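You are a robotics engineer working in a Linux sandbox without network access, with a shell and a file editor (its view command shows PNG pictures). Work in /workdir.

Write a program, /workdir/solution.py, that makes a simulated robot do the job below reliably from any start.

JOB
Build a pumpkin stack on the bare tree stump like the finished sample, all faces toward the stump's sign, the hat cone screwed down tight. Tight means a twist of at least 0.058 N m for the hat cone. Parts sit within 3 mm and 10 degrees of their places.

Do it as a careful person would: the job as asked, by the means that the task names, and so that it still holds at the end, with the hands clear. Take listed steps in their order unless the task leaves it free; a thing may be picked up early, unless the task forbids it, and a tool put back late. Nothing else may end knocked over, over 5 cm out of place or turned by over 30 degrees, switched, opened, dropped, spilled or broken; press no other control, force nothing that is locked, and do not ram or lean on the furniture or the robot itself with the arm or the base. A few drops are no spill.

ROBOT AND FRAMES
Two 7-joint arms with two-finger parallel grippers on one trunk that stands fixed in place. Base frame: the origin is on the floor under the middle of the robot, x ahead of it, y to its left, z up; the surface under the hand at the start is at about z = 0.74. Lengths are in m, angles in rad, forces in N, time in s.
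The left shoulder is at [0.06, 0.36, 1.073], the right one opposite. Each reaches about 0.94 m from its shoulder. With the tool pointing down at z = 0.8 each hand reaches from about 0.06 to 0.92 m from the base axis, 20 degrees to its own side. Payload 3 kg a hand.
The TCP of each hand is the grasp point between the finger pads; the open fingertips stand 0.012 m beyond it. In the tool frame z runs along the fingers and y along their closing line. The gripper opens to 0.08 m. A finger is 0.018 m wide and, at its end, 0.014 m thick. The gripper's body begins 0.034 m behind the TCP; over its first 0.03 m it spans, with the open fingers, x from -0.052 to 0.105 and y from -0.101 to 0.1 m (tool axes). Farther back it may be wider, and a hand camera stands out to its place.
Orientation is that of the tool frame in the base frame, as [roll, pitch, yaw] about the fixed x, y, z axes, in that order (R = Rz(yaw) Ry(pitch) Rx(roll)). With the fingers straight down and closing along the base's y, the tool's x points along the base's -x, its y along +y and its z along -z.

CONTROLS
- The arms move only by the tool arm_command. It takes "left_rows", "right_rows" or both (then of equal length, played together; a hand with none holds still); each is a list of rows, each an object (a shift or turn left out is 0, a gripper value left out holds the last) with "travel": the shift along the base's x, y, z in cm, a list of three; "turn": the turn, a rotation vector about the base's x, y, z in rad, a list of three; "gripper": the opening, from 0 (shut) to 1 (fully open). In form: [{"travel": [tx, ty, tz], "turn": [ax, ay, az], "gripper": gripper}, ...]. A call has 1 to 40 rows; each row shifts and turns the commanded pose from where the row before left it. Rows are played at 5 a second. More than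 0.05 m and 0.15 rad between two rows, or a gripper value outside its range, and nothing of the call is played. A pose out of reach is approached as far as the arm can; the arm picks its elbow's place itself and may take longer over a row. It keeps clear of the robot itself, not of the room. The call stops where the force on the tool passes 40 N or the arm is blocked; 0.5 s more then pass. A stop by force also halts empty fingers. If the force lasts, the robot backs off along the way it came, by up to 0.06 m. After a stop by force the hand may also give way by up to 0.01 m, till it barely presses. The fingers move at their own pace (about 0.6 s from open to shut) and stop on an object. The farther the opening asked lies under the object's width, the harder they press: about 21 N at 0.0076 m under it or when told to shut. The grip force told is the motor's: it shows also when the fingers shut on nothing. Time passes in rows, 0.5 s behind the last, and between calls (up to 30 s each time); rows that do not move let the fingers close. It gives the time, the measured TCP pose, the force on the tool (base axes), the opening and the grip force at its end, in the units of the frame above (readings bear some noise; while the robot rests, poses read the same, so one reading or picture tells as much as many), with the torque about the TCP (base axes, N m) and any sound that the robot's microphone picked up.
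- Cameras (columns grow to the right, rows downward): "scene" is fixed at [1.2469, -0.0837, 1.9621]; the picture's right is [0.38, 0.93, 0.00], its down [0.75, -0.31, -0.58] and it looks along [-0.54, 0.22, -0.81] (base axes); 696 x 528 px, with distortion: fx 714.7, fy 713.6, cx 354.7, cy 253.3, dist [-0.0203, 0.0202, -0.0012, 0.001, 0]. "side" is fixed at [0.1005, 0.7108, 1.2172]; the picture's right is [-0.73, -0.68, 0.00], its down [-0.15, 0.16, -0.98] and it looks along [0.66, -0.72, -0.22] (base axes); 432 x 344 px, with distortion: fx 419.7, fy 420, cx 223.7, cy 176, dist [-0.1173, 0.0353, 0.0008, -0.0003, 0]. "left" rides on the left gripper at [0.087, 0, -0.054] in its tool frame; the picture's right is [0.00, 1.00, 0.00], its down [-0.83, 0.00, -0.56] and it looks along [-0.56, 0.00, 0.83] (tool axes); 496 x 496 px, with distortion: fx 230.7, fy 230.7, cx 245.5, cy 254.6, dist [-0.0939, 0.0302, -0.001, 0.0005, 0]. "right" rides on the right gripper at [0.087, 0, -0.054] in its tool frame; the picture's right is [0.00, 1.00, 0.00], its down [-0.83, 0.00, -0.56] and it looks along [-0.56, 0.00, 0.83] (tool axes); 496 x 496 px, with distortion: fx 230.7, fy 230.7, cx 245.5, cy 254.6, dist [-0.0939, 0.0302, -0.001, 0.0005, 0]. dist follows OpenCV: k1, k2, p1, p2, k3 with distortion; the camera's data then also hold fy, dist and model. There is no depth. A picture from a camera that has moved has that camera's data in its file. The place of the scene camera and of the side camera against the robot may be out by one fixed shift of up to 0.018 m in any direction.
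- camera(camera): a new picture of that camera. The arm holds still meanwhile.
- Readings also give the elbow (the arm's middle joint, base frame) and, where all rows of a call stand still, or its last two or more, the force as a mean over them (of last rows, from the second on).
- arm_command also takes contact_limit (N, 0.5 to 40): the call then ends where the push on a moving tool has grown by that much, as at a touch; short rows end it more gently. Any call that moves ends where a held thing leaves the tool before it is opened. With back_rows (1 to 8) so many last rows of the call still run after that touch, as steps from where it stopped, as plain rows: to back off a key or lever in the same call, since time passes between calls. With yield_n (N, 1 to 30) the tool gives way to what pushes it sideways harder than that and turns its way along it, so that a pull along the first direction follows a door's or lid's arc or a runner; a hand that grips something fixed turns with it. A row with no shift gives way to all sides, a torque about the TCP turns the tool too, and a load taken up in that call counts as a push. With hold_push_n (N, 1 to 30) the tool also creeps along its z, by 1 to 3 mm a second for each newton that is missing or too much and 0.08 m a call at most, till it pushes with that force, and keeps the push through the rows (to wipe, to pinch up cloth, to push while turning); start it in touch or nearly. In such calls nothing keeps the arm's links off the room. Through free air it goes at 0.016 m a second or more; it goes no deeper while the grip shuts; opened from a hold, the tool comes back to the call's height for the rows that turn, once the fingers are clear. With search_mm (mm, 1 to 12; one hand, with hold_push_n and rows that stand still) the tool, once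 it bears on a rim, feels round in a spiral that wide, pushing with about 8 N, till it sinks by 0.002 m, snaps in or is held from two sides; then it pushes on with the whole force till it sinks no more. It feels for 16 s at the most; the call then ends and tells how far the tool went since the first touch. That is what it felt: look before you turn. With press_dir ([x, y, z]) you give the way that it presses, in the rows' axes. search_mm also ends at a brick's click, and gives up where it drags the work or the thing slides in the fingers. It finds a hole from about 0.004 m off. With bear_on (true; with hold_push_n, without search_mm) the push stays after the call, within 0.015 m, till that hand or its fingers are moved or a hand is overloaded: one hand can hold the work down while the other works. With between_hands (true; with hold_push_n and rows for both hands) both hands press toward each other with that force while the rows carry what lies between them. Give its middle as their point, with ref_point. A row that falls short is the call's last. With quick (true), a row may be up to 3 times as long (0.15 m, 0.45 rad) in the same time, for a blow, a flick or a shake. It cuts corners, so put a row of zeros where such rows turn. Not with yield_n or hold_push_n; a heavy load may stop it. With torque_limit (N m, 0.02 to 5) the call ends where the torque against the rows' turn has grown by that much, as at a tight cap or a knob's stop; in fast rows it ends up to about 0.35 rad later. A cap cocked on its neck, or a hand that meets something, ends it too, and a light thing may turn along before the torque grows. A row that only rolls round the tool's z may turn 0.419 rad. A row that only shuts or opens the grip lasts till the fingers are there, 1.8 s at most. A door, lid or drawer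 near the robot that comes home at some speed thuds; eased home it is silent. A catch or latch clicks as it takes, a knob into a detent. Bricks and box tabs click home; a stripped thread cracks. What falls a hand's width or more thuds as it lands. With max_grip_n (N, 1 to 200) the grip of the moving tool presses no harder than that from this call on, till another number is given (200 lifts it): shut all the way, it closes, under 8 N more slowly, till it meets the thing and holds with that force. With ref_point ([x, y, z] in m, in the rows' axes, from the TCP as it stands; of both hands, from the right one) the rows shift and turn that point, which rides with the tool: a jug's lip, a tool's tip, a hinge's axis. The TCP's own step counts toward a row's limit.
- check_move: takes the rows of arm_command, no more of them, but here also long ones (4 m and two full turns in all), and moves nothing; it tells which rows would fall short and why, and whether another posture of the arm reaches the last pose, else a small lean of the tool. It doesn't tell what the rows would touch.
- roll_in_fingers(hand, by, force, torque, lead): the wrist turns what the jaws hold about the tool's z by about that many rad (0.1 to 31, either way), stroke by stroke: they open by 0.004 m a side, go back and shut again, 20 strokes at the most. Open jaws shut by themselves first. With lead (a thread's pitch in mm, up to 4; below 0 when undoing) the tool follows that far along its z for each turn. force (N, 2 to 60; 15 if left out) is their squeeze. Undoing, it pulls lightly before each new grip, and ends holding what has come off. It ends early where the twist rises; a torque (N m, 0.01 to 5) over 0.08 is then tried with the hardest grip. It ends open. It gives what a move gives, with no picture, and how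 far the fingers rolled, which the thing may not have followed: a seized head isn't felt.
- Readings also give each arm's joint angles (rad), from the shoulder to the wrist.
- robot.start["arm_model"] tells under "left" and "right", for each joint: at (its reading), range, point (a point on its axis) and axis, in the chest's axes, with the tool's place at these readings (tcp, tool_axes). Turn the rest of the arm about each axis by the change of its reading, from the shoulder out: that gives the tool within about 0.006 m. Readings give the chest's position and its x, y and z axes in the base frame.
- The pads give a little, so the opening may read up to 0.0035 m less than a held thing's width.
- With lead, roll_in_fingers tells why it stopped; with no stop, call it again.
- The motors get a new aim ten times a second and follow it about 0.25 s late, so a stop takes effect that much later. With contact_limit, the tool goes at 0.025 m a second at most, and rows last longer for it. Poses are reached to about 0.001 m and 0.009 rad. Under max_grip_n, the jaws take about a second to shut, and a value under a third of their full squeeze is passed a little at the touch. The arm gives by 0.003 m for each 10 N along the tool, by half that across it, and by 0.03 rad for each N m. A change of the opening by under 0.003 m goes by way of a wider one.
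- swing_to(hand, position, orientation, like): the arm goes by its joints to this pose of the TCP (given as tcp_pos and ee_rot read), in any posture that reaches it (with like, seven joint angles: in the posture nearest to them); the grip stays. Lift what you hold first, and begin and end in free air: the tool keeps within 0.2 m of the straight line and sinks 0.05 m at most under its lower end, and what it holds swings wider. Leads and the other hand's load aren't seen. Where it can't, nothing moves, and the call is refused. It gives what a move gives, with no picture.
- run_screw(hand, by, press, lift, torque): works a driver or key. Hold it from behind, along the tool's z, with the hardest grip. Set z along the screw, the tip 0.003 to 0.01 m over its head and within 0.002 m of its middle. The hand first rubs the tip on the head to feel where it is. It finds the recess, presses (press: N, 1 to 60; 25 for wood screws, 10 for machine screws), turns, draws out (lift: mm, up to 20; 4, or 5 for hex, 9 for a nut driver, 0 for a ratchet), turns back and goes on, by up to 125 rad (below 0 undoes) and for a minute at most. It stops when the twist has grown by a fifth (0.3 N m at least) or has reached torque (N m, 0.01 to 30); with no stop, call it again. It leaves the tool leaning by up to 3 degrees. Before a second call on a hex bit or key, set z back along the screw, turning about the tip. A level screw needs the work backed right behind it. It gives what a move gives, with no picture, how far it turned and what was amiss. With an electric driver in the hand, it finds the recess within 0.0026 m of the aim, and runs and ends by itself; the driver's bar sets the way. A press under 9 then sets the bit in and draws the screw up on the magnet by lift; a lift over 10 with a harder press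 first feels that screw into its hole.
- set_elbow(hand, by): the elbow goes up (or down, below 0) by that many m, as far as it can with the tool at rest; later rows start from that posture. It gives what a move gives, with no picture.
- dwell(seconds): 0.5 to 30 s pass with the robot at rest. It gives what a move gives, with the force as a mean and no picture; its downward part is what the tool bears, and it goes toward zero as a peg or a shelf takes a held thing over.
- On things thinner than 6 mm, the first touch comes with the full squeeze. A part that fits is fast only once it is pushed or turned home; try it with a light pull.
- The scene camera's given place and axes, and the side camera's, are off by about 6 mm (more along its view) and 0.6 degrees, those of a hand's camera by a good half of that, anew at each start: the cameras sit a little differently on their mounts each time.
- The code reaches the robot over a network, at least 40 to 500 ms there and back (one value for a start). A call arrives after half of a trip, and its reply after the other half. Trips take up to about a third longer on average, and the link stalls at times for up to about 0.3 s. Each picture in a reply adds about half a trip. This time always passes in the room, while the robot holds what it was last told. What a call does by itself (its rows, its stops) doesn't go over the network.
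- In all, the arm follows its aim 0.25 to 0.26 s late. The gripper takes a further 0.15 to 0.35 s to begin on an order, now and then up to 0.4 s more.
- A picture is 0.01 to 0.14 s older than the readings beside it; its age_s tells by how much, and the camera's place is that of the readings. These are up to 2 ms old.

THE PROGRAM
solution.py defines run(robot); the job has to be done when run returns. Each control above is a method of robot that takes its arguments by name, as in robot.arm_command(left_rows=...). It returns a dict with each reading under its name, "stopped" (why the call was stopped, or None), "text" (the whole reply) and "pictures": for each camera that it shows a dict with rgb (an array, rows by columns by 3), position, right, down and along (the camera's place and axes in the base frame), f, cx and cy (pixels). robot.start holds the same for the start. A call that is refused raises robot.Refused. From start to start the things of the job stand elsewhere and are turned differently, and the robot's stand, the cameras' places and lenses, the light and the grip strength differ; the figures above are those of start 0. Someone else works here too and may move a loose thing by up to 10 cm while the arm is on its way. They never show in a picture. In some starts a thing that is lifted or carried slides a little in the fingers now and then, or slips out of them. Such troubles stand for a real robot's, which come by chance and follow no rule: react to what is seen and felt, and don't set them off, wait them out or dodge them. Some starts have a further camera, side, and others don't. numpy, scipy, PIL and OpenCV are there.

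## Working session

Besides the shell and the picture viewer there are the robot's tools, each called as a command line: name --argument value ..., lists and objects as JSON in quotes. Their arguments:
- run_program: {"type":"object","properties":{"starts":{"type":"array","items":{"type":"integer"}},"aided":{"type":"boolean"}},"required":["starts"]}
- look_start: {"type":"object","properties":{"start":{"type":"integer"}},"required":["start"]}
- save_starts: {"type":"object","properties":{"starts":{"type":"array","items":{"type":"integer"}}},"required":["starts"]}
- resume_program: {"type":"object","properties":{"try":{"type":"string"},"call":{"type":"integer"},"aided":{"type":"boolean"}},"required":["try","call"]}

Start 0 reads:
clock: 0.0
left_tcp_pos: [0.4208, 0.3017, 1.2057]
left_ee_rot: [3.142, 0.0, -3.141]
left_force: [0.7, -0.4, -0.2]
left_moment: [-0.01, 0.01, 0.02]
left_width: 0.0801
left_grasp_force: 0.0
left_joint angles: [0.065, -0.613, 0.072, 2.307, 0.042, 1.445, 0.119]
left_elbow: [-0.0546, 0.3625, 1.3777]
right_tcp_pos: [0.6594, -0.1231, 1.139]
right_ee_rot: [-3.142, 0.0, 3.141]
right_force: [0.0, 0.6, 0.4]
right_moment: [-0.03, -0.02, 0.02]
right_width: 0.0798
right_grasp_force: 0.1
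right_joint angles: [0.318, 0.271, 0.068, 1.536, -0.019, 1.335, 0.387]
right_elbow: [0.2129, -0.3042, 1.3555]
chest position: [0.0002, 0.0001, 1.073]
chest axes: [[1.0, 0.0, 0.0], [0.0, 1.0, 0.0], [0.0, 0.0, 1.0]]
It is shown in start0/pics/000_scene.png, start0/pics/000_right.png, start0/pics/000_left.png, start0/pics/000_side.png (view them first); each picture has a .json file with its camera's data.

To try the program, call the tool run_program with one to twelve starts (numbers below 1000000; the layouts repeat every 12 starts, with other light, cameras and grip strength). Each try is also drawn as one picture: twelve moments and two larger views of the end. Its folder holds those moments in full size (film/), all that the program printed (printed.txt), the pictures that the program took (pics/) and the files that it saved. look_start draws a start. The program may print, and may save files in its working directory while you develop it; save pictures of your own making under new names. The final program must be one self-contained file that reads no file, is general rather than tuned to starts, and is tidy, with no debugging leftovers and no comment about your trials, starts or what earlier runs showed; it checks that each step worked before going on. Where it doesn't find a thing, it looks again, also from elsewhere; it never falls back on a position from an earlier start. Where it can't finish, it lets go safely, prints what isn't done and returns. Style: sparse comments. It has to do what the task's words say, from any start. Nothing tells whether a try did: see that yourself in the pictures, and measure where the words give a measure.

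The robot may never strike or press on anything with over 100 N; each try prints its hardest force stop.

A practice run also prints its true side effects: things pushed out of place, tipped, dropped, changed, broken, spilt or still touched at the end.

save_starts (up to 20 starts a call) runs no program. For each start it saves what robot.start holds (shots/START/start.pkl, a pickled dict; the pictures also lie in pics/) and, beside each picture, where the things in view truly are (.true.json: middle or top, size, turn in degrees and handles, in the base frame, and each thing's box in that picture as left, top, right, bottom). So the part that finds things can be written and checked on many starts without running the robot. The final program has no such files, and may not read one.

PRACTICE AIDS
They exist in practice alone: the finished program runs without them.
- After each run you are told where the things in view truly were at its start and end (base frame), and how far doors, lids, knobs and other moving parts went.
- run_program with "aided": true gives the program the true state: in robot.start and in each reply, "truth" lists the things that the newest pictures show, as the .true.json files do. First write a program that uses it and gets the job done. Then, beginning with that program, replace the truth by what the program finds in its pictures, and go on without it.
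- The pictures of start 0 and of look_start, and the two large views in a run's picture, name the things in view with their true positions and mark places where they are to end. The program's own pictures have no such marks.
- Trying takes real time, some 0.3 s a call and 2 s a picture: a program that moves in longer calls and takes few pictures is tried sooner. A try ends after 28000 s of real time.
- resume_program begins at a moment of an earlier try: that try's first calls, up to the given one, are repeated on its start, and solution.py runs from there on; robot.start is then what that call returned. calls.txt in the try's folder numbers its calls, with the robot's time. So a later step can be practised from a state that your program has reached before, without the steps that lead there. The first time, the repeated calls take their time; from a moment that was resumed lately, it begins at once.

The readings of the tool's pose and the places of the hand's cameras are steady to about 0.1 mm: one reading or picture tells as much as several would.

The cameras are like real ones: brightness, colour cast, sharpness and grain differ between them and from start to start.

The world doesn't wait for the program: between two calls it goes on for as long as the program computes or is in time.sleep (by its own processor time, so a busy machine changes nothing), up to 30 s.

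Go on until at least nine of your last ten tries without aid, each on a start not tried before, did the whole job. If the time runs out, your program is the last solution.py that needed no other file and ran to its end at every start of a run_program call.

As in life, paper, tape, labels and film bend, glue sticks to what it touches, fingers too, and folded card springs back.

```bash
cd /workdir; ls -laR . | head -50; cat start0/pics/*.json; nproc; python -c "import cv2, numpy, scipy; print(cv2.__version__, numpy.__version__, scipy.__version__)"
```

```text
.:
total 16
drwxr-xr-x  4 agent agent 4096 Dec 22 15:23 .
drwxr-xr-x 22 root  root  4096 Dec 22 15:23 ..
drwxr-xr-x  2 agent agent 4096 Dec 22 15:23 pics
drwxr-xr-x  3 agent agent 4096 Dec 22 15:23 start0

./pics:
total 8
drwxr-xr-x 2 agent agent 4096 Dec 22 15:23 .
drwxr-xr-x 4 agent agent 4096 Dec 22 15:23 ..

./start0:
total 12
drwxr-xr-x 3 agent agent 4096 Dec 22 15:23 .
drwxr-xr-x 4 agent agent 4096 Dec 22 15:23 ..
drwxr-xr-x 2 agent agent 4096 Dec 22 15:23 pics

./start0/pics:
total 1252
drwxr-xr-x 2 agent agent   4096 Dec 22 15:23 .
drwxr-xr-x 3 agent agent   4096 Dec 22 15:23 ..
-rw-r--r-- 1 agent agent    272 Jan  1  1970 000_left.json
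-rw-r--r-- 1 agent agent 299784 Jan  1  1970 000_left.png
-rw-r--r-- 1 agent agent    274 Jan  1  1970 000_right.json
-rw-r--r-- 1 agent agent 304006 Jan  1  1970 000_right.png
-rw-r--r-- 1 agent agent    276 Jan  1  1970 000_scene.json
-rw-r--r-- 1 agent agent 461866 Jan  1  1970 000_scene.png
-rw-r--r-- 1 agent agent    274 Jan  1  1970 000_side.json
-rw-r--r-- 1 agent agent 184029 Jan  1  1970 000_side.png
{"position": [0.3336, 0.3013, 1.2594], "right": [-0.0012, 1.0, 0.0003], "down": [0.8267, 0.0009, 0.5626], "along": [0.5626, 0.0008, -0.8267], "f": 230.7, "cx": 245.5, "cy": 254.6, "fy": 230.7, "dist": [-0.0939, 0.0302, -0.001, 0.0005, 0], "model": "radial", "age_s": 0.11}{"position": [0.5724, -0.1231, 1.1932], "right": [-0.0011, 1.0, 0.0002], "down": [0.8266, 0.0008, 0.5627], "along": [0.5627, 0.0008, -0.8266], "f": 230.7, "cx": 245.5, "cy": 254.6, "fy": 230.7, "dist": [-0.0939, 0.0302, -0.001, 0.0005, 0], "model": "radial", "age_s": 0.103}{"position": [1.2469, -0.0837, 1.9621], "right": [0.3766, 0.9264, 0.0], "down": [0.7539, -0.3065, -0.5812], "along": [-0.5384, 0.2189, -0.8138], "f": 714.7, "cx": 354.7, "cy": 253.3, "fy": 713.6, "dist": [-0.0203, 0.0202, -0.0012, 0.001, 0], "model": "radial", "age_s": 0.113}{"position": [0.1005, 0.7108, 1.2172], "right": [-0.734, -0.6792, 0.0], "down": [-0.1494, 0.1615, -0.9755], "along": [0.6625, -0.716, -0.22], "f": 419.7, "cx": 223.7, "cy": 176.0, "fy": 420.0, "dist": [-0.1173, 0.0353, 0.0008, -0.0003, 0], "model": "radial", "age_s": 0.124}2
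4.12.0 2.3.5 1.16.1
```

View /workdir/start0/pics/000_scene.png

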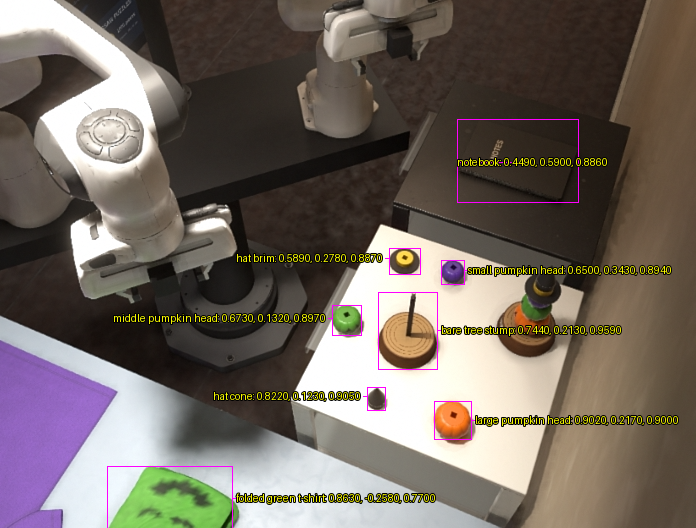

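View /workdir/start0/pics/000_right.png

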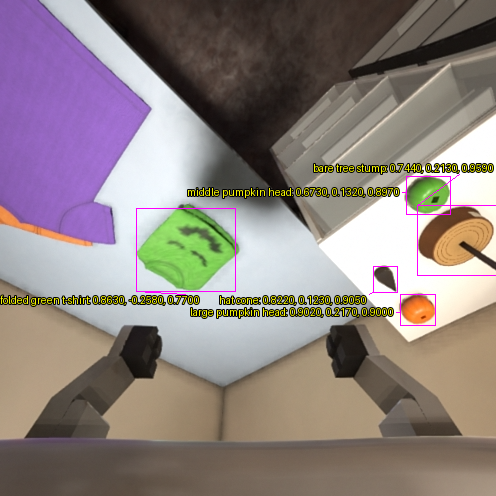

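View /workdir/start0/pics/000_left.png

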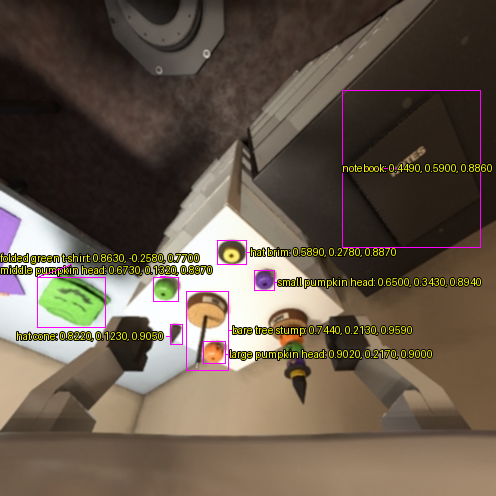

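View /workdir/start0/pics/000_side.png

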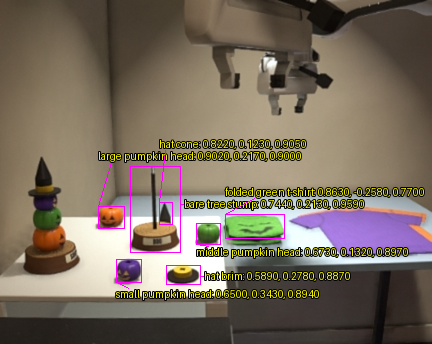

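save_starts --starts '[0,1,2,3,4,5,6,7,8,9,10,11]'

```text
shots/0: start.pkl, pics/000_scene.true.json, pics/000_right.true.json, pics/000_left.true.json, pics/000_side.true.json
shots/1: start.pkl, pics/000_scene.true.json, pics/000_right.true.json, pics/000_left.true.json, pics/000_side.true.json
shots/2: start.pkl, pics/000_scene.true.json, pics/000_right.true.json, pics/000_left.true.json, pics/000_side.true.json
shots/3: start.pkl, pics/000_scene.true.json, pics/000_right.true.json, pics/000_left.true.json, pics/000_side.true.json
shots/4: start.pkl, pics/000_scene.true.json, pics/000_right.true.json, pics/000_left.true.json, pics/000_side.true.json
shots/5: start.pkl, pics/000_scene.true.json, pics/000_right.true.json, pics/000_left.true.json, pics/000_side.true.json
shots/6: start.pkl, pics/000_scene.true.json, pics/000_right.true.json, pics/000_left.true.json, pics/000_side.true.json
shots/7: start.pkl, pics/000_scene.true.json, pics/000_right.true.json, pics/000_left.true.json, pics/000_side.true.json
shots/8: start.pkl, pics/000_scene.true.json, pics/000_right.true.json, pics/000_left.true.json, pics/000_side.true.json
shots/9: start.pkl, pics/000_scene.true.json, pics/000_right.true.json, pics/000_left.true.json, pics/000_side.true.json
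shots/10: start.pkl, pics/000_scene.true.json, pics/000_right.true.json, pics/000_left.true.json, pics/000_side.true.json
shots/11: start.pkl, pics/000_scene.true.json, pics/000_right.true.json, pics/000_left.true.json, pics/000_side.true.json
```

```bash
cd /workdir; ls shots/0 shots/0/pics; cat shots/0/pics/000_scene.true.json; python -c "
import pickle
s=pickle.load(open('shots/0/start.pkl','rb'))
for k,v in s.items():
    if k=='pictures':
        for c,p in v.items(): print(c,{a:(b if a!='rgb' else b.shape) for a,b in p.items()})
    else: print(k,':',v)
"
```

```text
shots/0:
pics
start.pkl

shots/0/pics:
000_left.json
000_left.png
000_left.true.json
000_right.json
000_right.png
000_right.true.json
000_scene.json
000_scene.png
000_scene.true.json
000_side.json
000_side.png
000_side.true.json
{"time_s": 0.0, "things": [{"name": "bare tree stump", "centre": [0.744, 0.213, 0.959], "size": [0.1, 0.1, 0.158], "yaw": -123.0, "tilt": 0, "foot_top_z": [0.88, 1.038], "box": [378, 292, 437, 369]}, {"name": "large pumpkin head", "centre": [0.902, 0.217, 0.9], "size": [0.055, 0.055, 0.04], "yaw": -137.0, "tilt": 0, "foot_top_z": [0.88, 0.92], "box": [434, 401, 471, 439]}, {"name": "middle pumpkin head", "centre": [0.673, 0.132, 0.897], "size": [0.048, 0.048, 0.034], "yaw": 96.0, "tilt": 0, "foot_top_z": [0.88, 0.914], "box": [332, 305, 361, 335]}, {"name": "small pumpkin head", "centre": [0.65, 0.343, 0.894], "size": [0.04, 0.04, 0.029], "yaw": -156.0, "tilt": 0, "foot_top_z": [0.88, 0.909], "box": [441, 260, 464, 284]}, {"name": "hat brim", "centre": [0.589, 0.278, 0.887], "size": [0.056, 0.056, 0.014], "yaw": -142.0, "tilt": 0, "foot_top_z": [0.88, 0.894], "box": [389, 248, 420, 274]}, {"name": "hat cone", "centre": [0.822, 0.123, 0.905], "size": [0.029, 0.029, 0.05], "yaw":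 122.0, "tilt": 0, "foot_top_z": [0.88, 0.93], "box": [367, 387, 385, 410]}, {"name": "notebook", "centre": [0.449, 0.59, 0.886], "size": [0.155, 0.21, 0.013], "yaw": 135.0, "tilt": 0, "foot_top_z": [0.88, 0.893], "box": [457, 119, 578, 202]}, {"name": "folded green t-shirt", "centre": [0.863, -0.258, 0.77], "size": [0.18, 0.199, 0.02], "yaw": -134.0, "tilt": 0, "foot_top_z": [0.76, 0.781], "box": [107, 466, 232, 530]}]}stopped : None
text : clock: 0.0
left_tcp_pos: [0.4208, 0.3017, 1.2057]
left_ee_rot: [3.142, 0.0, -3.141]
left_force: [0.7, -0.4, -0.2]
left_moment: [-0.01, 0.01, 0.02]
left_width: 0.0801
left_grasp_force: 0.0
left_joint angles: [0.065, -0.613, 0.072, 2.307, 0.042, 1.445, 0.119]
left_elbow: [-0.0546, 0.3625, 1.3777]
right_tcp_pos: [0.6594, -0.1231, 1.139]
right_ee_rot: [-3.142, 0.0, 3.141]
right_force: [0.0, 0.6, 0.4]
right_moment: [-0.03, -0.02, 0.02]
right_width: 0.0798
right_grasp_force: 0.1
right_joint angles: [0.318, 0.271, 0.068, 1.536, -0.019, 1.335, 0.387]
right_elbow: [0.2129, -0.3042, 1.3555]
chest position: [0.0002, 0.0001, 1.073]
chest axes: [[1.0, 0.0, 0.0], [0.0, 1.0, 0.0], [0.0, 0.0, 1.0]]
clock : 0.0
left_tcp_pos : [0.4208, 0.3017, 1.2057]
left_ee_rot : [3.142, 0.0, -3.141]
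left_force : [0.7, -0.4, -0.2]
left_moment : [-0.01, 0.01, 0.02]
left_width : 0.0801
left_grasp_force : 0.0
left_joint angles : [0.065, -0.613, 0.072, 2.307, 0.042, 1.445, 0.119]
left_elbow : [-0.0546, 0.3625, 1.3777]
right_tcp_pos : [0.6594, -0.1231, 1.139]
right_ee_rot : [-3.142, 0.0, 3.141]
right_force : [0.0, 0.6, 0.4]
right_moment : [-0.03, -0.02, 0.02]
right_width : 0.0798
right_grasp_force : 0.1
right_joint angles : [0.318, 0.271, 0.068, 1.536, -0.019, 1.335, 0.387]
right_elbow : [0.2129, -0.3042, 1.3555]
chest position : [0.0002, 0.0001, 1.073]
chest axes : [[1.0, 0.0, 0.0], [0.0, 1.0, 0.0], [0.0, 0.0, 1.0]]
scene {'position': array([ 1.2469, -0.0837,  1.9621]), 'right': array([0.3766, 0.9264, 0.    ]), 'down': array([ 0.7539, -0.3065, -0.5812]), 'along': array([-0.5384,  0.2189, -0.8138]), 'f': 714.7, 'cx': 354.7, 'cy': 253.3, 'fy': 713.6, 'dist': array([-0.0203,  0.0202, -0.0012,  0.001 ,  0.    ]), 'model': 'radial', 'age_s': 0.113, 'rgb': (528, 696, 3)}
right {'position': array([ 0.5724, -0.1231,  1.1932]), 'right': array([-1.1e-03,  1.0e+00,  2.0e-04]), 'down': array([8.266e-01, 8.000e-04, 5.627e-01]), 'along': array([ 5.627e-01,  8.000e-04, -8.266e-01]), 'f': 230.7, 'cx': 245.5, 'cy': 254.6, 'fy': 230.7, 'dist': array([-0.0939,  0.0302, -0.001 ,  0.0005,  0.    ]), 'model': 'radial', 'age_s': 0.103, 'rgb': (496, 496, 3)}
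left {'position': array([0.3336, 0.3013, 1.2594]), 'right': array([-1.2e-03,  1.0e+00,  3.0e-04]), 'down': array([0.8267, 0.0009, 0.5626]), 'along': array([ 5.626e-01,  8.000e-04, -8.267e-01]), 'f': 230.7, 'cx': 245.5, 'cy': 254.6, 'fy': 230.7, 'dist': array([-0.0939,  0.0302, -0.001 ,  0.0005,  0.    ]), 'model': 'radial', 'age_s': 0.11, 'rgb': (496, 496, 3)}
side {'position': array([0.1005, 0.7108, 1.2172]), 'right': array([-0.734 , -0.6792,  0.    ]), 'down': array([-0.1494,  0.1615, -0.9755]), 'along': array([ 0.6625, -0.716 , -0.22  ]), 'f': 419.7, 'cx': 223.7, 'cy': 176.0, 'fy': 420.0, 'dist': array([-0.1173,  0.0353,  0.0008, -0.0003,  0.    ]), 'model': 'radial', 'age_s': 0.124, 'rgb': (344, 432, 3)}
arm_model : {'left': {'at': [0.0651, -0.61313, 0.07138, 2.30785, 0.04136, 1.44566, 0.11833], 'range': [[-2.86234, 2.86234], [-1.72788, 1.72788], [-2.86234, 2.86234], [0.10472, 3.03687], [-2.86234, 2.86234], [-0.57596, 3.12414], [-3.64774, 2.07694]], 'point': [[0.06, 0.36, 0.0], [0.06, 0.36, 0.0], [-0.1214, 0.3718, 0.2584], [-0.0547, 0.3616, 0.3058], [0.3335, 0.312, 0.3397], [0.3335, 0.312, 0.3397], [0.4209, 0.3016, 0.2327]], 'axis': [[0.0, 0.0, -1.0], [0.0651, 0.9979, 0.0], [0.5742, -0.0375, -0.8179], [0.1232, 0.9915, 0.041], [-0.9853, 0.1172, 0.1247], [0.1181, 0.993, 0.0], [-0.0001, 0.0, 1.0]], 'slides': [False, False, False, False, False, False, False], 'tcp': [0.4209, 0.3016, 0.1327], 'tool_axes': [[-1.0, 0.0001, -0.0001], [0.0001, 1.0, 0.0], [0.0001, 0.0, -1.0]]}, 'right': {'at': [0.31835, 0.27105, 0.06754, 1.53572, -0.01868, 1.33535, 0.38781], 'range': [[-2.86234, 2.86234], [-1.72788, 1.72788], [-2.86234, 2.86234], [0.10472, 3.03687], [-2.86234, 2.86234], [-0.57596, 3.12414], [-3.64774, 2.07694]], 'point': [[0.06, -0.36, 0.0], [0.06, -0.36, 0.0], [0.1404, -0.3335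, 0.3045], [0.214, -0.3034, 0.2824], [0.578, -0.1564, 0.273], [0.578, -0.1564, 0.273], [0.6595, -0.1231, 0.166]], 'axis': [[0.0, 0.0, 1.0], [-0.313, 0.9498, 0.0], [0.2544, 0.0838, 0.9635], [-0.3741, 0.9272, 0.0181], [0.9002, 0.3677, -0.2333], [-0.3781, 0.9258, 0.0], [0.0, 0.0, -1.0]], 'slides': [False, False, False, False, False, False, False], 'tcp': [0.6595, -0.1231, 0.066], 'tool_axes': [[-1.0, 0.0, 0.0], [0.0, 1.0, 0.0], [0.0, 0.0, -1.0]]}}
```

```bash
cd /workdir; mkdir -p dev; cat > dev/common.py <<'E'
import json, glob, pickle, numpy as np, cv2
def truth(s):
    t={}
    for f in glob.glob(f'/workdir/shots/{s}/pics/*.true.json'):
        for x in json.load(open(f))['things']: t[x['name']]=x
    return t
def start(s): return pickle.load(open(f'/workdir/shots/{s}/start.pkl','rb'))
def sheet(ims, cols, path):
    h=max(i.shape[0] for i in ims); w=max(i.shape[1] for i in ims)
    rows=(len(ims)+cols-1)//cols
    o=np.zeros((rows*h,cols*w,3),np.uint8)
    for k,i in enumerate(ims):
        if i.ndim==2: i=np.dstack([i]*3)
        o[k//cols*h:k//cols*h+i.shape[0],k%cols*w:k%cols*w+i.shape[1]]=i
    cv2.imwrite(path,o[...,::-1])
E
cd dev; python -c "
from common import *
for s in range(12):
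    st=start(s); print('---',s, list(st['pictures']), st['left_tcp_pos'], st['left_ee_rot'], st['right_tcp_pos'], st['chest position'], st['pictures']['scene']['position'], st['pictures']['scene']['rgb'].shape, st['pictures']['left']['rgb'].shape, st['pictures']['left']['f'])
    for n,x in truth(s).items(): print('  ',n,x['centre'],x['size'],x['yaw'],x['tilt'],x['foot_top_z'], {k:v for k,v in x.items() if k not in ('name','centre','size','yaw','tilt','foot_top_z','box')})
sheet([start(s)['pictures']['scene']['rgb'] for s in range(6)],3,'a.png')
sheet([start(s)['pictures']['scene']['rgb'] for s in range(6,12)],3,'b.png')
"
```

```text
--- 0 ['scene', 'right', 'left', 'side'] [0.4208, 0.3017, 1.2057] [3.142, 0.0, -3.141] [0.6594, -0.1231, 1.139] [0.0002, 0.0001, 1.073] [ 1.2469 -0.0837  1.9621] (528, 696, 3) (496, 496, 3) 230.7
   bare tree stump [0.744, 0.213, 0.959] [0.1, 0.1, 0.158] -123.0 0 [0.88, 1.038] {}
   large pumpkin head [0.902, 0.217, 0.9] [0.055, 0.055, 0.04] -137.0 0 [0.88, 0.92] {}
   middle pumpkin head [0.673, 0.132, 0.897] [0.048, 0.048, 0.034] 96.0 0 [0.88, 0.914] {}
   small pumpkin head [0.65, 0.343, 0.894] [0.04, 0.04, 0.029] -156.0 0 [0.88, 0.909] {}
   hat brim [0.589, 0.278, 0.887] [0.056, 0.056, 0.014] -142.0 0 [0.88, 0.894] {}
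   hat cone [0.822, 0.123, 0.905] [0.029, 0.029, 0.05] 122.0 0 [0.88, 0.93] {}
   notebook [0.449, 0.59, 0.886] [0.155, 0.21, 0.013] 135.0 0 [0.88, 0.893] {}
   folded green t-shirt [0.863, -0.258, 0.77] [0.18, 0.199, 0.02] -134.0 0 [0.76, 0.781] {}
--- 1 ['scene', 'right', 'left', 'side'] [0.4087, 0.396, 1.189] [3.142, 0.0, -3.142] [0.4845, -0.0234, 1.1938] [-0.0002, -0.0002, 1.073] [ 1.0187 -0.5164  1.7873] (528, 696, 3) (496, 496, 3) 230.7
   bare tree stump [0.737, 0.268, 0.959] [0.1, 0.1, 0.158] -47.0 0 [0.88, 1.038] {}
   large pumpkin head [0.658, 0.344, 0.9] [0.055, 0.055, 0.04] -113.0 0 [0.88, 0.92] {}
   middle pumpkin head [0.783, 0.113, 0.897] [0.048, 0.048, 0.034] 137.0 0 [0.88, 0.914] {}
   small pumpkin head [0.729, 0.057, 0.894] [0.04, 0.04, 0.029] -132.0 0 [0.88, 0.909] {}
   hat brim [0.633, 0.191, 0.887] [0.056, 0.056, 0.014] -12.0 0 [0.88, 0.894] {}
   hat cone [0.884, 0.297, 0.905] [0.029, 0.029, 0.05] -84.0 0 [0.88, 0.93] {}
   notebook [0.449, 0.59, 0.886] [0.155, 0.21, 0.013] 135.0 0 [0.88, 0.893] {}
--- 2 ['scene', 'right', 'left', 'side'] [0.5145, -0.0495, 1.208] [-3.142, 0.0, 3.142] [0.4079, -0.5309, 1.2094] [-0.0001, 0.0, 1.073] [-0.0608 -0.5804  1.4875] (528, 696, 3) (496, 496, 3) 230.7
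   bare tree stump [0.481, -0.368, 0.959] [0.1, 0.1, 0.158] -122.0 0 [0.88, 1.038] {}
   large pumpkin head [0.592, -0.214, 0.9] [0.055, 0.055, 0.04] 106.0 0 [0.88, 0.92] {}
   middle pumpkin head [0.464, -0.477, 0.897] [0.048, 0.048, 0.034] -179.0 0 [0.88, 0.914] {}
   small pumpkin head [0.659, -0.393, 0.894] [0.04, 0.04, 0.029] 174.0 0 [0.88, 0.909] {}
   hat brim [0.467, -0.215, 0.887] [0.056, 0.056, 0.014] 146.0 0 [0.88, 0.894] {}
   hat cone [0.552, -0.475, 0.905] [0.029, 0.029, 0.05] -179.0 0 [0.88, 0.93] {}
   notebook [0.585, 0.1, 0.886] [0.155, 0.21, 0.013] 90.0 0 [0.88, 0.893] {}
   finished sample stack [0.705, -0.275, 0.979] [0.1, 0.1, 0.197] -90.0 0 [0.88, 1.077] {}
--- 3 ['scene', 'right', 'left', 'side'] [0.4782, -0.0824, 1.1757] [-3.141, 0.0, -3.141] [0.3353, -0.4824, 1.1892] [0.0, 0.0, 1.0729] [ 0.6977 -0.7434  1.6044] (528, 696, 3) (496, 496, 3) 230.7
   bare tree stump [0.565, -0.363, 0.959] [0.1, 0.1, 0.158] -82.0 0 [0.88, 1.038] {}
   large pumpkin head [0.572, -0.22, 0.9] [0.055, 0.055, 0.04] -88.0 0 [0.88, 0.92] {}
   middle pumpkin head [0.652, -0.257, 0.897] [0.048, 0.048, 0.034] 139.0 0 [0.88, 0.914] {}
   small pumpkin head [0.466, -0.392, 0.894] [0.04, 0.04, 0.029] -125.0 0 [0.88, 0.909] {}
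   hat brim [0.556, -0.477, 0.887] [0.056, 0.056, 0.014] -175.0 0 [0.88, 0.894] {}
   hat cone [0.7, -0.415, 0.905] [0.029, 0.029, 0.05] -19.0 0 [0.88, 0.93] {}
   notebook [0.635, 0.1, 0.886] [0.155, 0.21, 0.013] 90.0 0 [0.88, 0.893] {}
   finished sample stack [0.755, -0.275, 0.979] [0.1, 0.1, 0.197] -90.0 0 [0.88, 1.077] {}
--- 4 ['scene', 'right', 'left', 'side'] [0.5201, 0.3005, 1.201] [3.141, 0.0, -3.142] [0.548, -0.0782, 1.1916] [0.0001, 0.0, 1.073] [ 1.0249 -0.1055  1.6466] (528, 696, 3) (496, 496, 3) 230.7
   bare tree stump [0.638, 0.159, 0.959] [0.1, 0.1, 0.158] -128.0 0 [0.88, 1.038] {}
   large pumpkin head [0.636, 0.362, 0.9] [0.055, 0.055, 0.04] -135.0 0 [0.88, 0.92] {}
   middle pumpkin head [0.734, 0.044, 0.897] [0.048, 0.048, 0.034] 38.0 0 [0.88, 0.914] {}
   small pumpkin head [0.83, 0.145, 0.894] [0.04, 0.04, 0.029] -35.0 0 [0.88, 0.909] {}
   hat brim [0.716, 0.258, 0.887] [0.056, 0.056, 0.014] -142.0 0 [0.88, 0.894] {}
   hat cone [0.903, 0.235, 0.905] [0.029, 0.029, 0.05] 37.0 0 [0.88, 0.93] {}
   finished sample stack [0.764, 0.375, 0.979] [0.1, 0.1, 0.197] -45.0 0 [0.88, 1.077] {}
   notebook [0.414, 0.555, 0.886] [0.155, 0.21, 0.013] 135.0 0 [0.88, 0.893] {}
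--- 5 ['scene', 'right', 'left', 'side'] [0.3347, -0.0299, 1.1306] [-3.142, 0.0, 3.141] [0.3688, -0.4312, 1.1994] [0.0001, 0.0001, 1.073] [ 0.5886 -0.856   1.4851] (528, 696, 3) (496, 496, 3) 230.7
   bare tree stump [0.541, -0.318, 0.959] [0.1, 0.1, 0.158] -81.0 0 [0.88, 1.038] {}
   large pumpkin head [0.577, -0.169, 0.9] [0.055, 0.055, 0.04] -65.0 0 [0.88, 0.92] {}
   middle pumpkin head [0.45, -0.433, 0.897] [0.048, 0.048, 0.034] -32.0 0 [0.88, 0.914] {}
   small pumpkin head [0.451, -0.171, 0.894] [0.04, 0.04, 0.029] 180.0 0 [0.88, 0.909] {}
   hat brim [0.57, -0.428, 0.887] [0.056, 0.056, 0.014] -72.0 0 [0.88, 0.894] {}
   hat cone [0.443, -0.231, 0.905] [0.029, 0.029, 0.05] -36.0 0 [0.88, 0.93] {}
   notebook [0.585, 0.15, 0.886] [0.155, 0.21, 0.013] 90.0 0 [0.88, 0.893] {}
--- 6 ['scene', 'right', 'left', 'side'] [0.4572, 0.3707, 1.1885] [-3.141, 0.0, 3.142] [0.5597, -0.0291, 1.1592] [0.0001, -0.0001, 1.0731] [ 1.164 -0.138  1.501] (528, 696, 3) (496, 496, 3) 230.7
   bare tree stump [0.629, 0.159, 0.959] [0.1, 0.1, 0.158] -99.0 0 [0.88, 1.038] {}
   large pumpkin head [0.836, 0.228, 0.9] [0.055, 0.055, 0.04] -173.0 0 [0.88, 0.92] {}
   middle pumpkin head [0.668, 0.369, 0.897] [0.048, 0.048, 0.034] -135.0 0 [0.88, 0.914] {}
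   small pumpkin head [0.704, 0.268, 0.894] [0.04, 0.04, 0.029] 20.0 0 [0.88, 0.909] {}
   hat brim [0.782, 0.112, 0.887] [0.056, 0.056, 0.014] 104.0 0 [0.88, 0.894] {}
   hat cone [0.922, 0.301, 0.905] [0.029, 0.029, 0.05] 116.0 0 [0.88, 0.93] {}
   notebook [0.449, 0.59, 0.886] [0.155, 0.21, 0.013] 135.0 0 [0.88, 0.893] {}
   finished sample stack [0.799, 0.41, 0.979] [0.1, 0.1, 0.197] -45.0 0 [0.88, 1.077] {}
--- 7 ['scene', 'right', 'left', 'side'] [0.4943, 0.3449, 1.2113] [-3.141, 0.0, 3.141] [0.6286, -0.1362, 1.2173] [-0.0, -0.0002, 1.073] [ 1.1411 -0.2892  1.4522] (528, 696, 3) (496, 496, 3) 230.7
   bare tree stump [0.646, 0.158, 0.959] [0.1, 0.1, 0.158] 87.0 0 [0.88, 1.038] {}
   large pumpkin head [0.566, 0.267, 0.9] [0.055, 0.055, 0.04] 89.0 0 [0.88, 0.92] {}
   middle pumpkin head [0.776, 0.102, 0.897] [0.048, 0.048, 0.034] -24.0 0 [0.88, 0.914] {}
   small pumpkin head [0.753, 0.21, 0.894] [0.04, 0.04, 0.029] 62.0 0 [0.88, 0.909] {}
   hat brim [0.83, 0.271, 0.887] [0.056, 0.056, 0.014] -51.0 0 [0.88, 0.894] {}
   hat cone [0.918, 0.249, 0.905] [0.029, 0.029, 0.05] -28.0 0 [0.88, 0.93] {}
   finished sample stack [0.764, 0.375, 0.979] [0.1, 0.1, 0.197] -45.0 0 [0.88, 1.077] {}
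   notebook [0.414, 0.555, 0.886] [0.155, 0.21, 0.013] 135.0 0 [0.88, 0.893] {}
--- 8 ['scene', 'right', 'left', 'side'] [0.5061, 0.4641, 1.1293] [3.142, 0.0, -3.141] [0.5313, -0.1032, 1.1996] [-0.0001, 0.0002, 1.0731] [ 1.0812 -0.2364  1.4747] (528, 696, 3) (496, 496, 3) 230.7
   bare tree stump [0.851, 0.274, 0.959] [0.1, 0.1, 0.158] -22.0 0 [0.88, 1.038] {}
   large pumpkin head [0.649, 0.371, 0.9] [0.055, 0.055, 0.04] -42.0 0 [0.88, 0.92] {}
   middle pumpkin head [0.648, 0.269, 0.897] [0.048, 0.048, 0.034] -53.0 0 [0.88, 0.914] {}
   small pumpkin head [0.595, 0.317, 0.894] [0.04, 0.04, 0.029] -29.0 0 [0.88, 0.909] {}
   hat brim [0.789, 0.173, 0.887] [0.056, 0.056, 0.014] -136.0 0 [0.88, 0.894] {}
   hat cone [0.716, 0.394, 0.905] [0.029, 0.029, 0.05] 126.0 0 [0.88, 0.93] {}
   notebook [0.484, 0.626, 0.886] [0.155, 0.21, 0.013] 135.0 0 [0.88, 0.893] {}
   finished sample stack [0.834, 0.445, 0.979] [0.1, 0.1, 0.197] -45.0 0 [0.88, 1.077] {}Traceback (most recent call last):
  File "<string>", line 5, in <module>
    for n,x in truth(s).items(): print('  ',n,x['centre'],x['size'],x['yaw'],x['tilt'],x['foot_top_z'], {k:v for k,v in x.items() if k not in ('name','centre','size','yaw','tilt','foot_top_z','box')})
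                                                          ~^^^^^^^^
KeyError: 'size'
```

View /workdir/dev/a.png

```text
The path /workdir/dev/a.png does not exist. Please provide a valid path.
```

View /workdir/dev/b.png

```text
The path /workdir/dev/b.png does not exist. Please provide a valid path.
```

```bash
cd /workdir/dev; python -c "
from common import *
for s in range(9,12):
    st=start(s); print('---',s, list(st['pictures']), st['left_tcp_pos'], st['right_tcp_pos'], st['pictures']['scene']['position'])
    for n,x in truth(s).items(): print('  ',{k:v for k,v in x.items() if k not in ('tilt','foot_top_z','box')})
print([x for x in truth(8).values() if 'size' not in x])
sheet([start(s)['pictures']['scene']['rgb'] for s in range(6)],3,'a.png')
sheet([start(s)['pictures']['scene']['rgb'] for s in range(6,12)],3,'b.png')
"
```

```text
--- 9 ['scene', 'right', 'left', 'side'] [0.4152, 0.3393, 1.1785] [0.5539, -0.0792, 1.2229] [ 0.7412 -0.3731  1.5437]
   {'name': 'bare tree stump', 'centre': [0.746, 0.257, 0.959], 'size': [0.1, 0.1, 0.158], 'yaw': -48.0}
   {'name': 'large pumpkin head', 'centre': [0.65, 0.349, 0.9], 'size': [0.055, 0.055, 0.04], 'yaw': -126.0}
   {'name': 'middle pumpkin head', 'centre': [0.727, 0.115, 0.897], 'size': [0.048, 0.048, 0.034], 'yaw': 108.0}
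   {'name': 'small pumpkin head', 'centre': [0.585, 0.263, 0.894], 'size': [0.04, 0.04, 0.029], 'yaw': -100.0}
   {'name': 'hat brim', 'centre': [0.879, 0.319, 0.887], 'size': [0.056, 0.056, 0.014], 'yaw': -125.0}
   {'name': 'hat cone', 'centre': [0.809, 0.175, 0.905], 'size': [0.029, 0.029, 0.05], 'yaw': 46.0}
   {'name': 'notebook', 'centre': [0.414, 0.626, 0.886], 'size': [0.155, 0.21, 0.013], 'yaw': 135.0}
   {'name': 'finished sample stack', 'centre': [0.764, 0.445, 0.979], 'size': [0.1, 0.1, 0.197], 'yaw': -45.0}
--- 10 ['scene', 'right', 'left', 'side'] [0.481, -0.064, 1.1932] [0.412, -0.4979, 1.2231] [-0.0479 -0.6107  1.4474]
   {'name': 'bare tree stump', 'centre': [0.529, -0.333, 0.959], 'size': [0.1, 0.1, 0.158], 'yaw': 82.0}
   {'name': 'large pumpkin head', 'centre': [0.567, -0.219, 0.9], 'size': [0.055, 0.055, 0.04], 'yaw': -48.0}
   {'name': 'middle pumpkin head', 'centre': [0.655, -0.32, 0.897], 'size': [0.048, 0.048, 0.034], 'yaw': 172.0}
   {'name': 'small pumpkin head', 'centre': [0.46, -0.225, 0.894], 'size': [0.04, 0.04, 0.029], 'yaw': 168.0}
   {'name': 'hat brim', 'centre': [0.674, -0.437, 0.887], 'size': [0.056, 0.056, 0.014], 'yaw': 85.0}
   {'name': 'hat cone', 'centre': [0.658, -0.253, 0.905], 'size': [0.029, 0.029, 0.05], 'yaw': 5.0}
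   {'name': 'notebook', 'centre': [0.635, 0.15, 0.886], 'size': [0.155, 0.21, 0.013], 'yaw': 90.0}
   {'name': 'finished sample stack', 'centre': [0.755, -0.225, 0.979], 'size': [0.1, 0.1, 0.197], 'yaw': -90.0}
--- 11 ['scene', 'right', 'left', 'side'] [0.485, -0.0118, 1.1672] [0.301, -0.4599, 1.1412] [ 0.573  -0.6678  1.6828]
   {'name': 'bare tree stump', 'centre': [0.514, -0.337, 0.959], 'size': [0.1, 0.1, 0.158], 'yaw': 91.0}
   {'name': 'large pumpkin head', 'centre': [0.433, -0.206, 0.9], 'size': [0.055, 0.055, 0.04], 'yaw': 30.0}
   {'name': 'middle pumpkin head', 'centre': [0.554, -0.237, 0.897], 'size': [0.048, 0.048, 0.034], 'yaw': -172.0}
   {'name': 'small pumpkin head', 'centre': [0.689, -0.399, 0.894], 'size': [0.04, 0.04, 0.029], 'yaw': 30.0}
   {'name': 'hat brim', 'centre': [0.496, -0.436, 0.887], 'size': [0.056, 0.056, 0.014], 'yaw': -2.0}
   {'name': 'hat cone', 'centre': [0.424, -0.279, 0.905], 'size': [0.029, 0.029, 0.05], 'yaw': 7.0}
   {'name': 'notebook', 'centre': [0.585, 0.15, 0.886], 'size': [0.155, 0.21, 0.013], 'yaw': 90.0}
   {'name': 'finished sample stack', 'centre': [0.705, -0.225, 0.979], 'size': [0.1, 0.1, 0.197], 'yaw': -90.0}
[{'name': 'top drawer', 'centre': [0.479, 0.62, 0.729], 'handles': [[0.33, 0.472, 0.845]], 'moves': 'slides', 'axis': [-0.71, -0.71, 0.0], 'now': 0.0, 'shut_open': [0.0, 0.304], 'box': [197, -1, 288, 97]}]
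```

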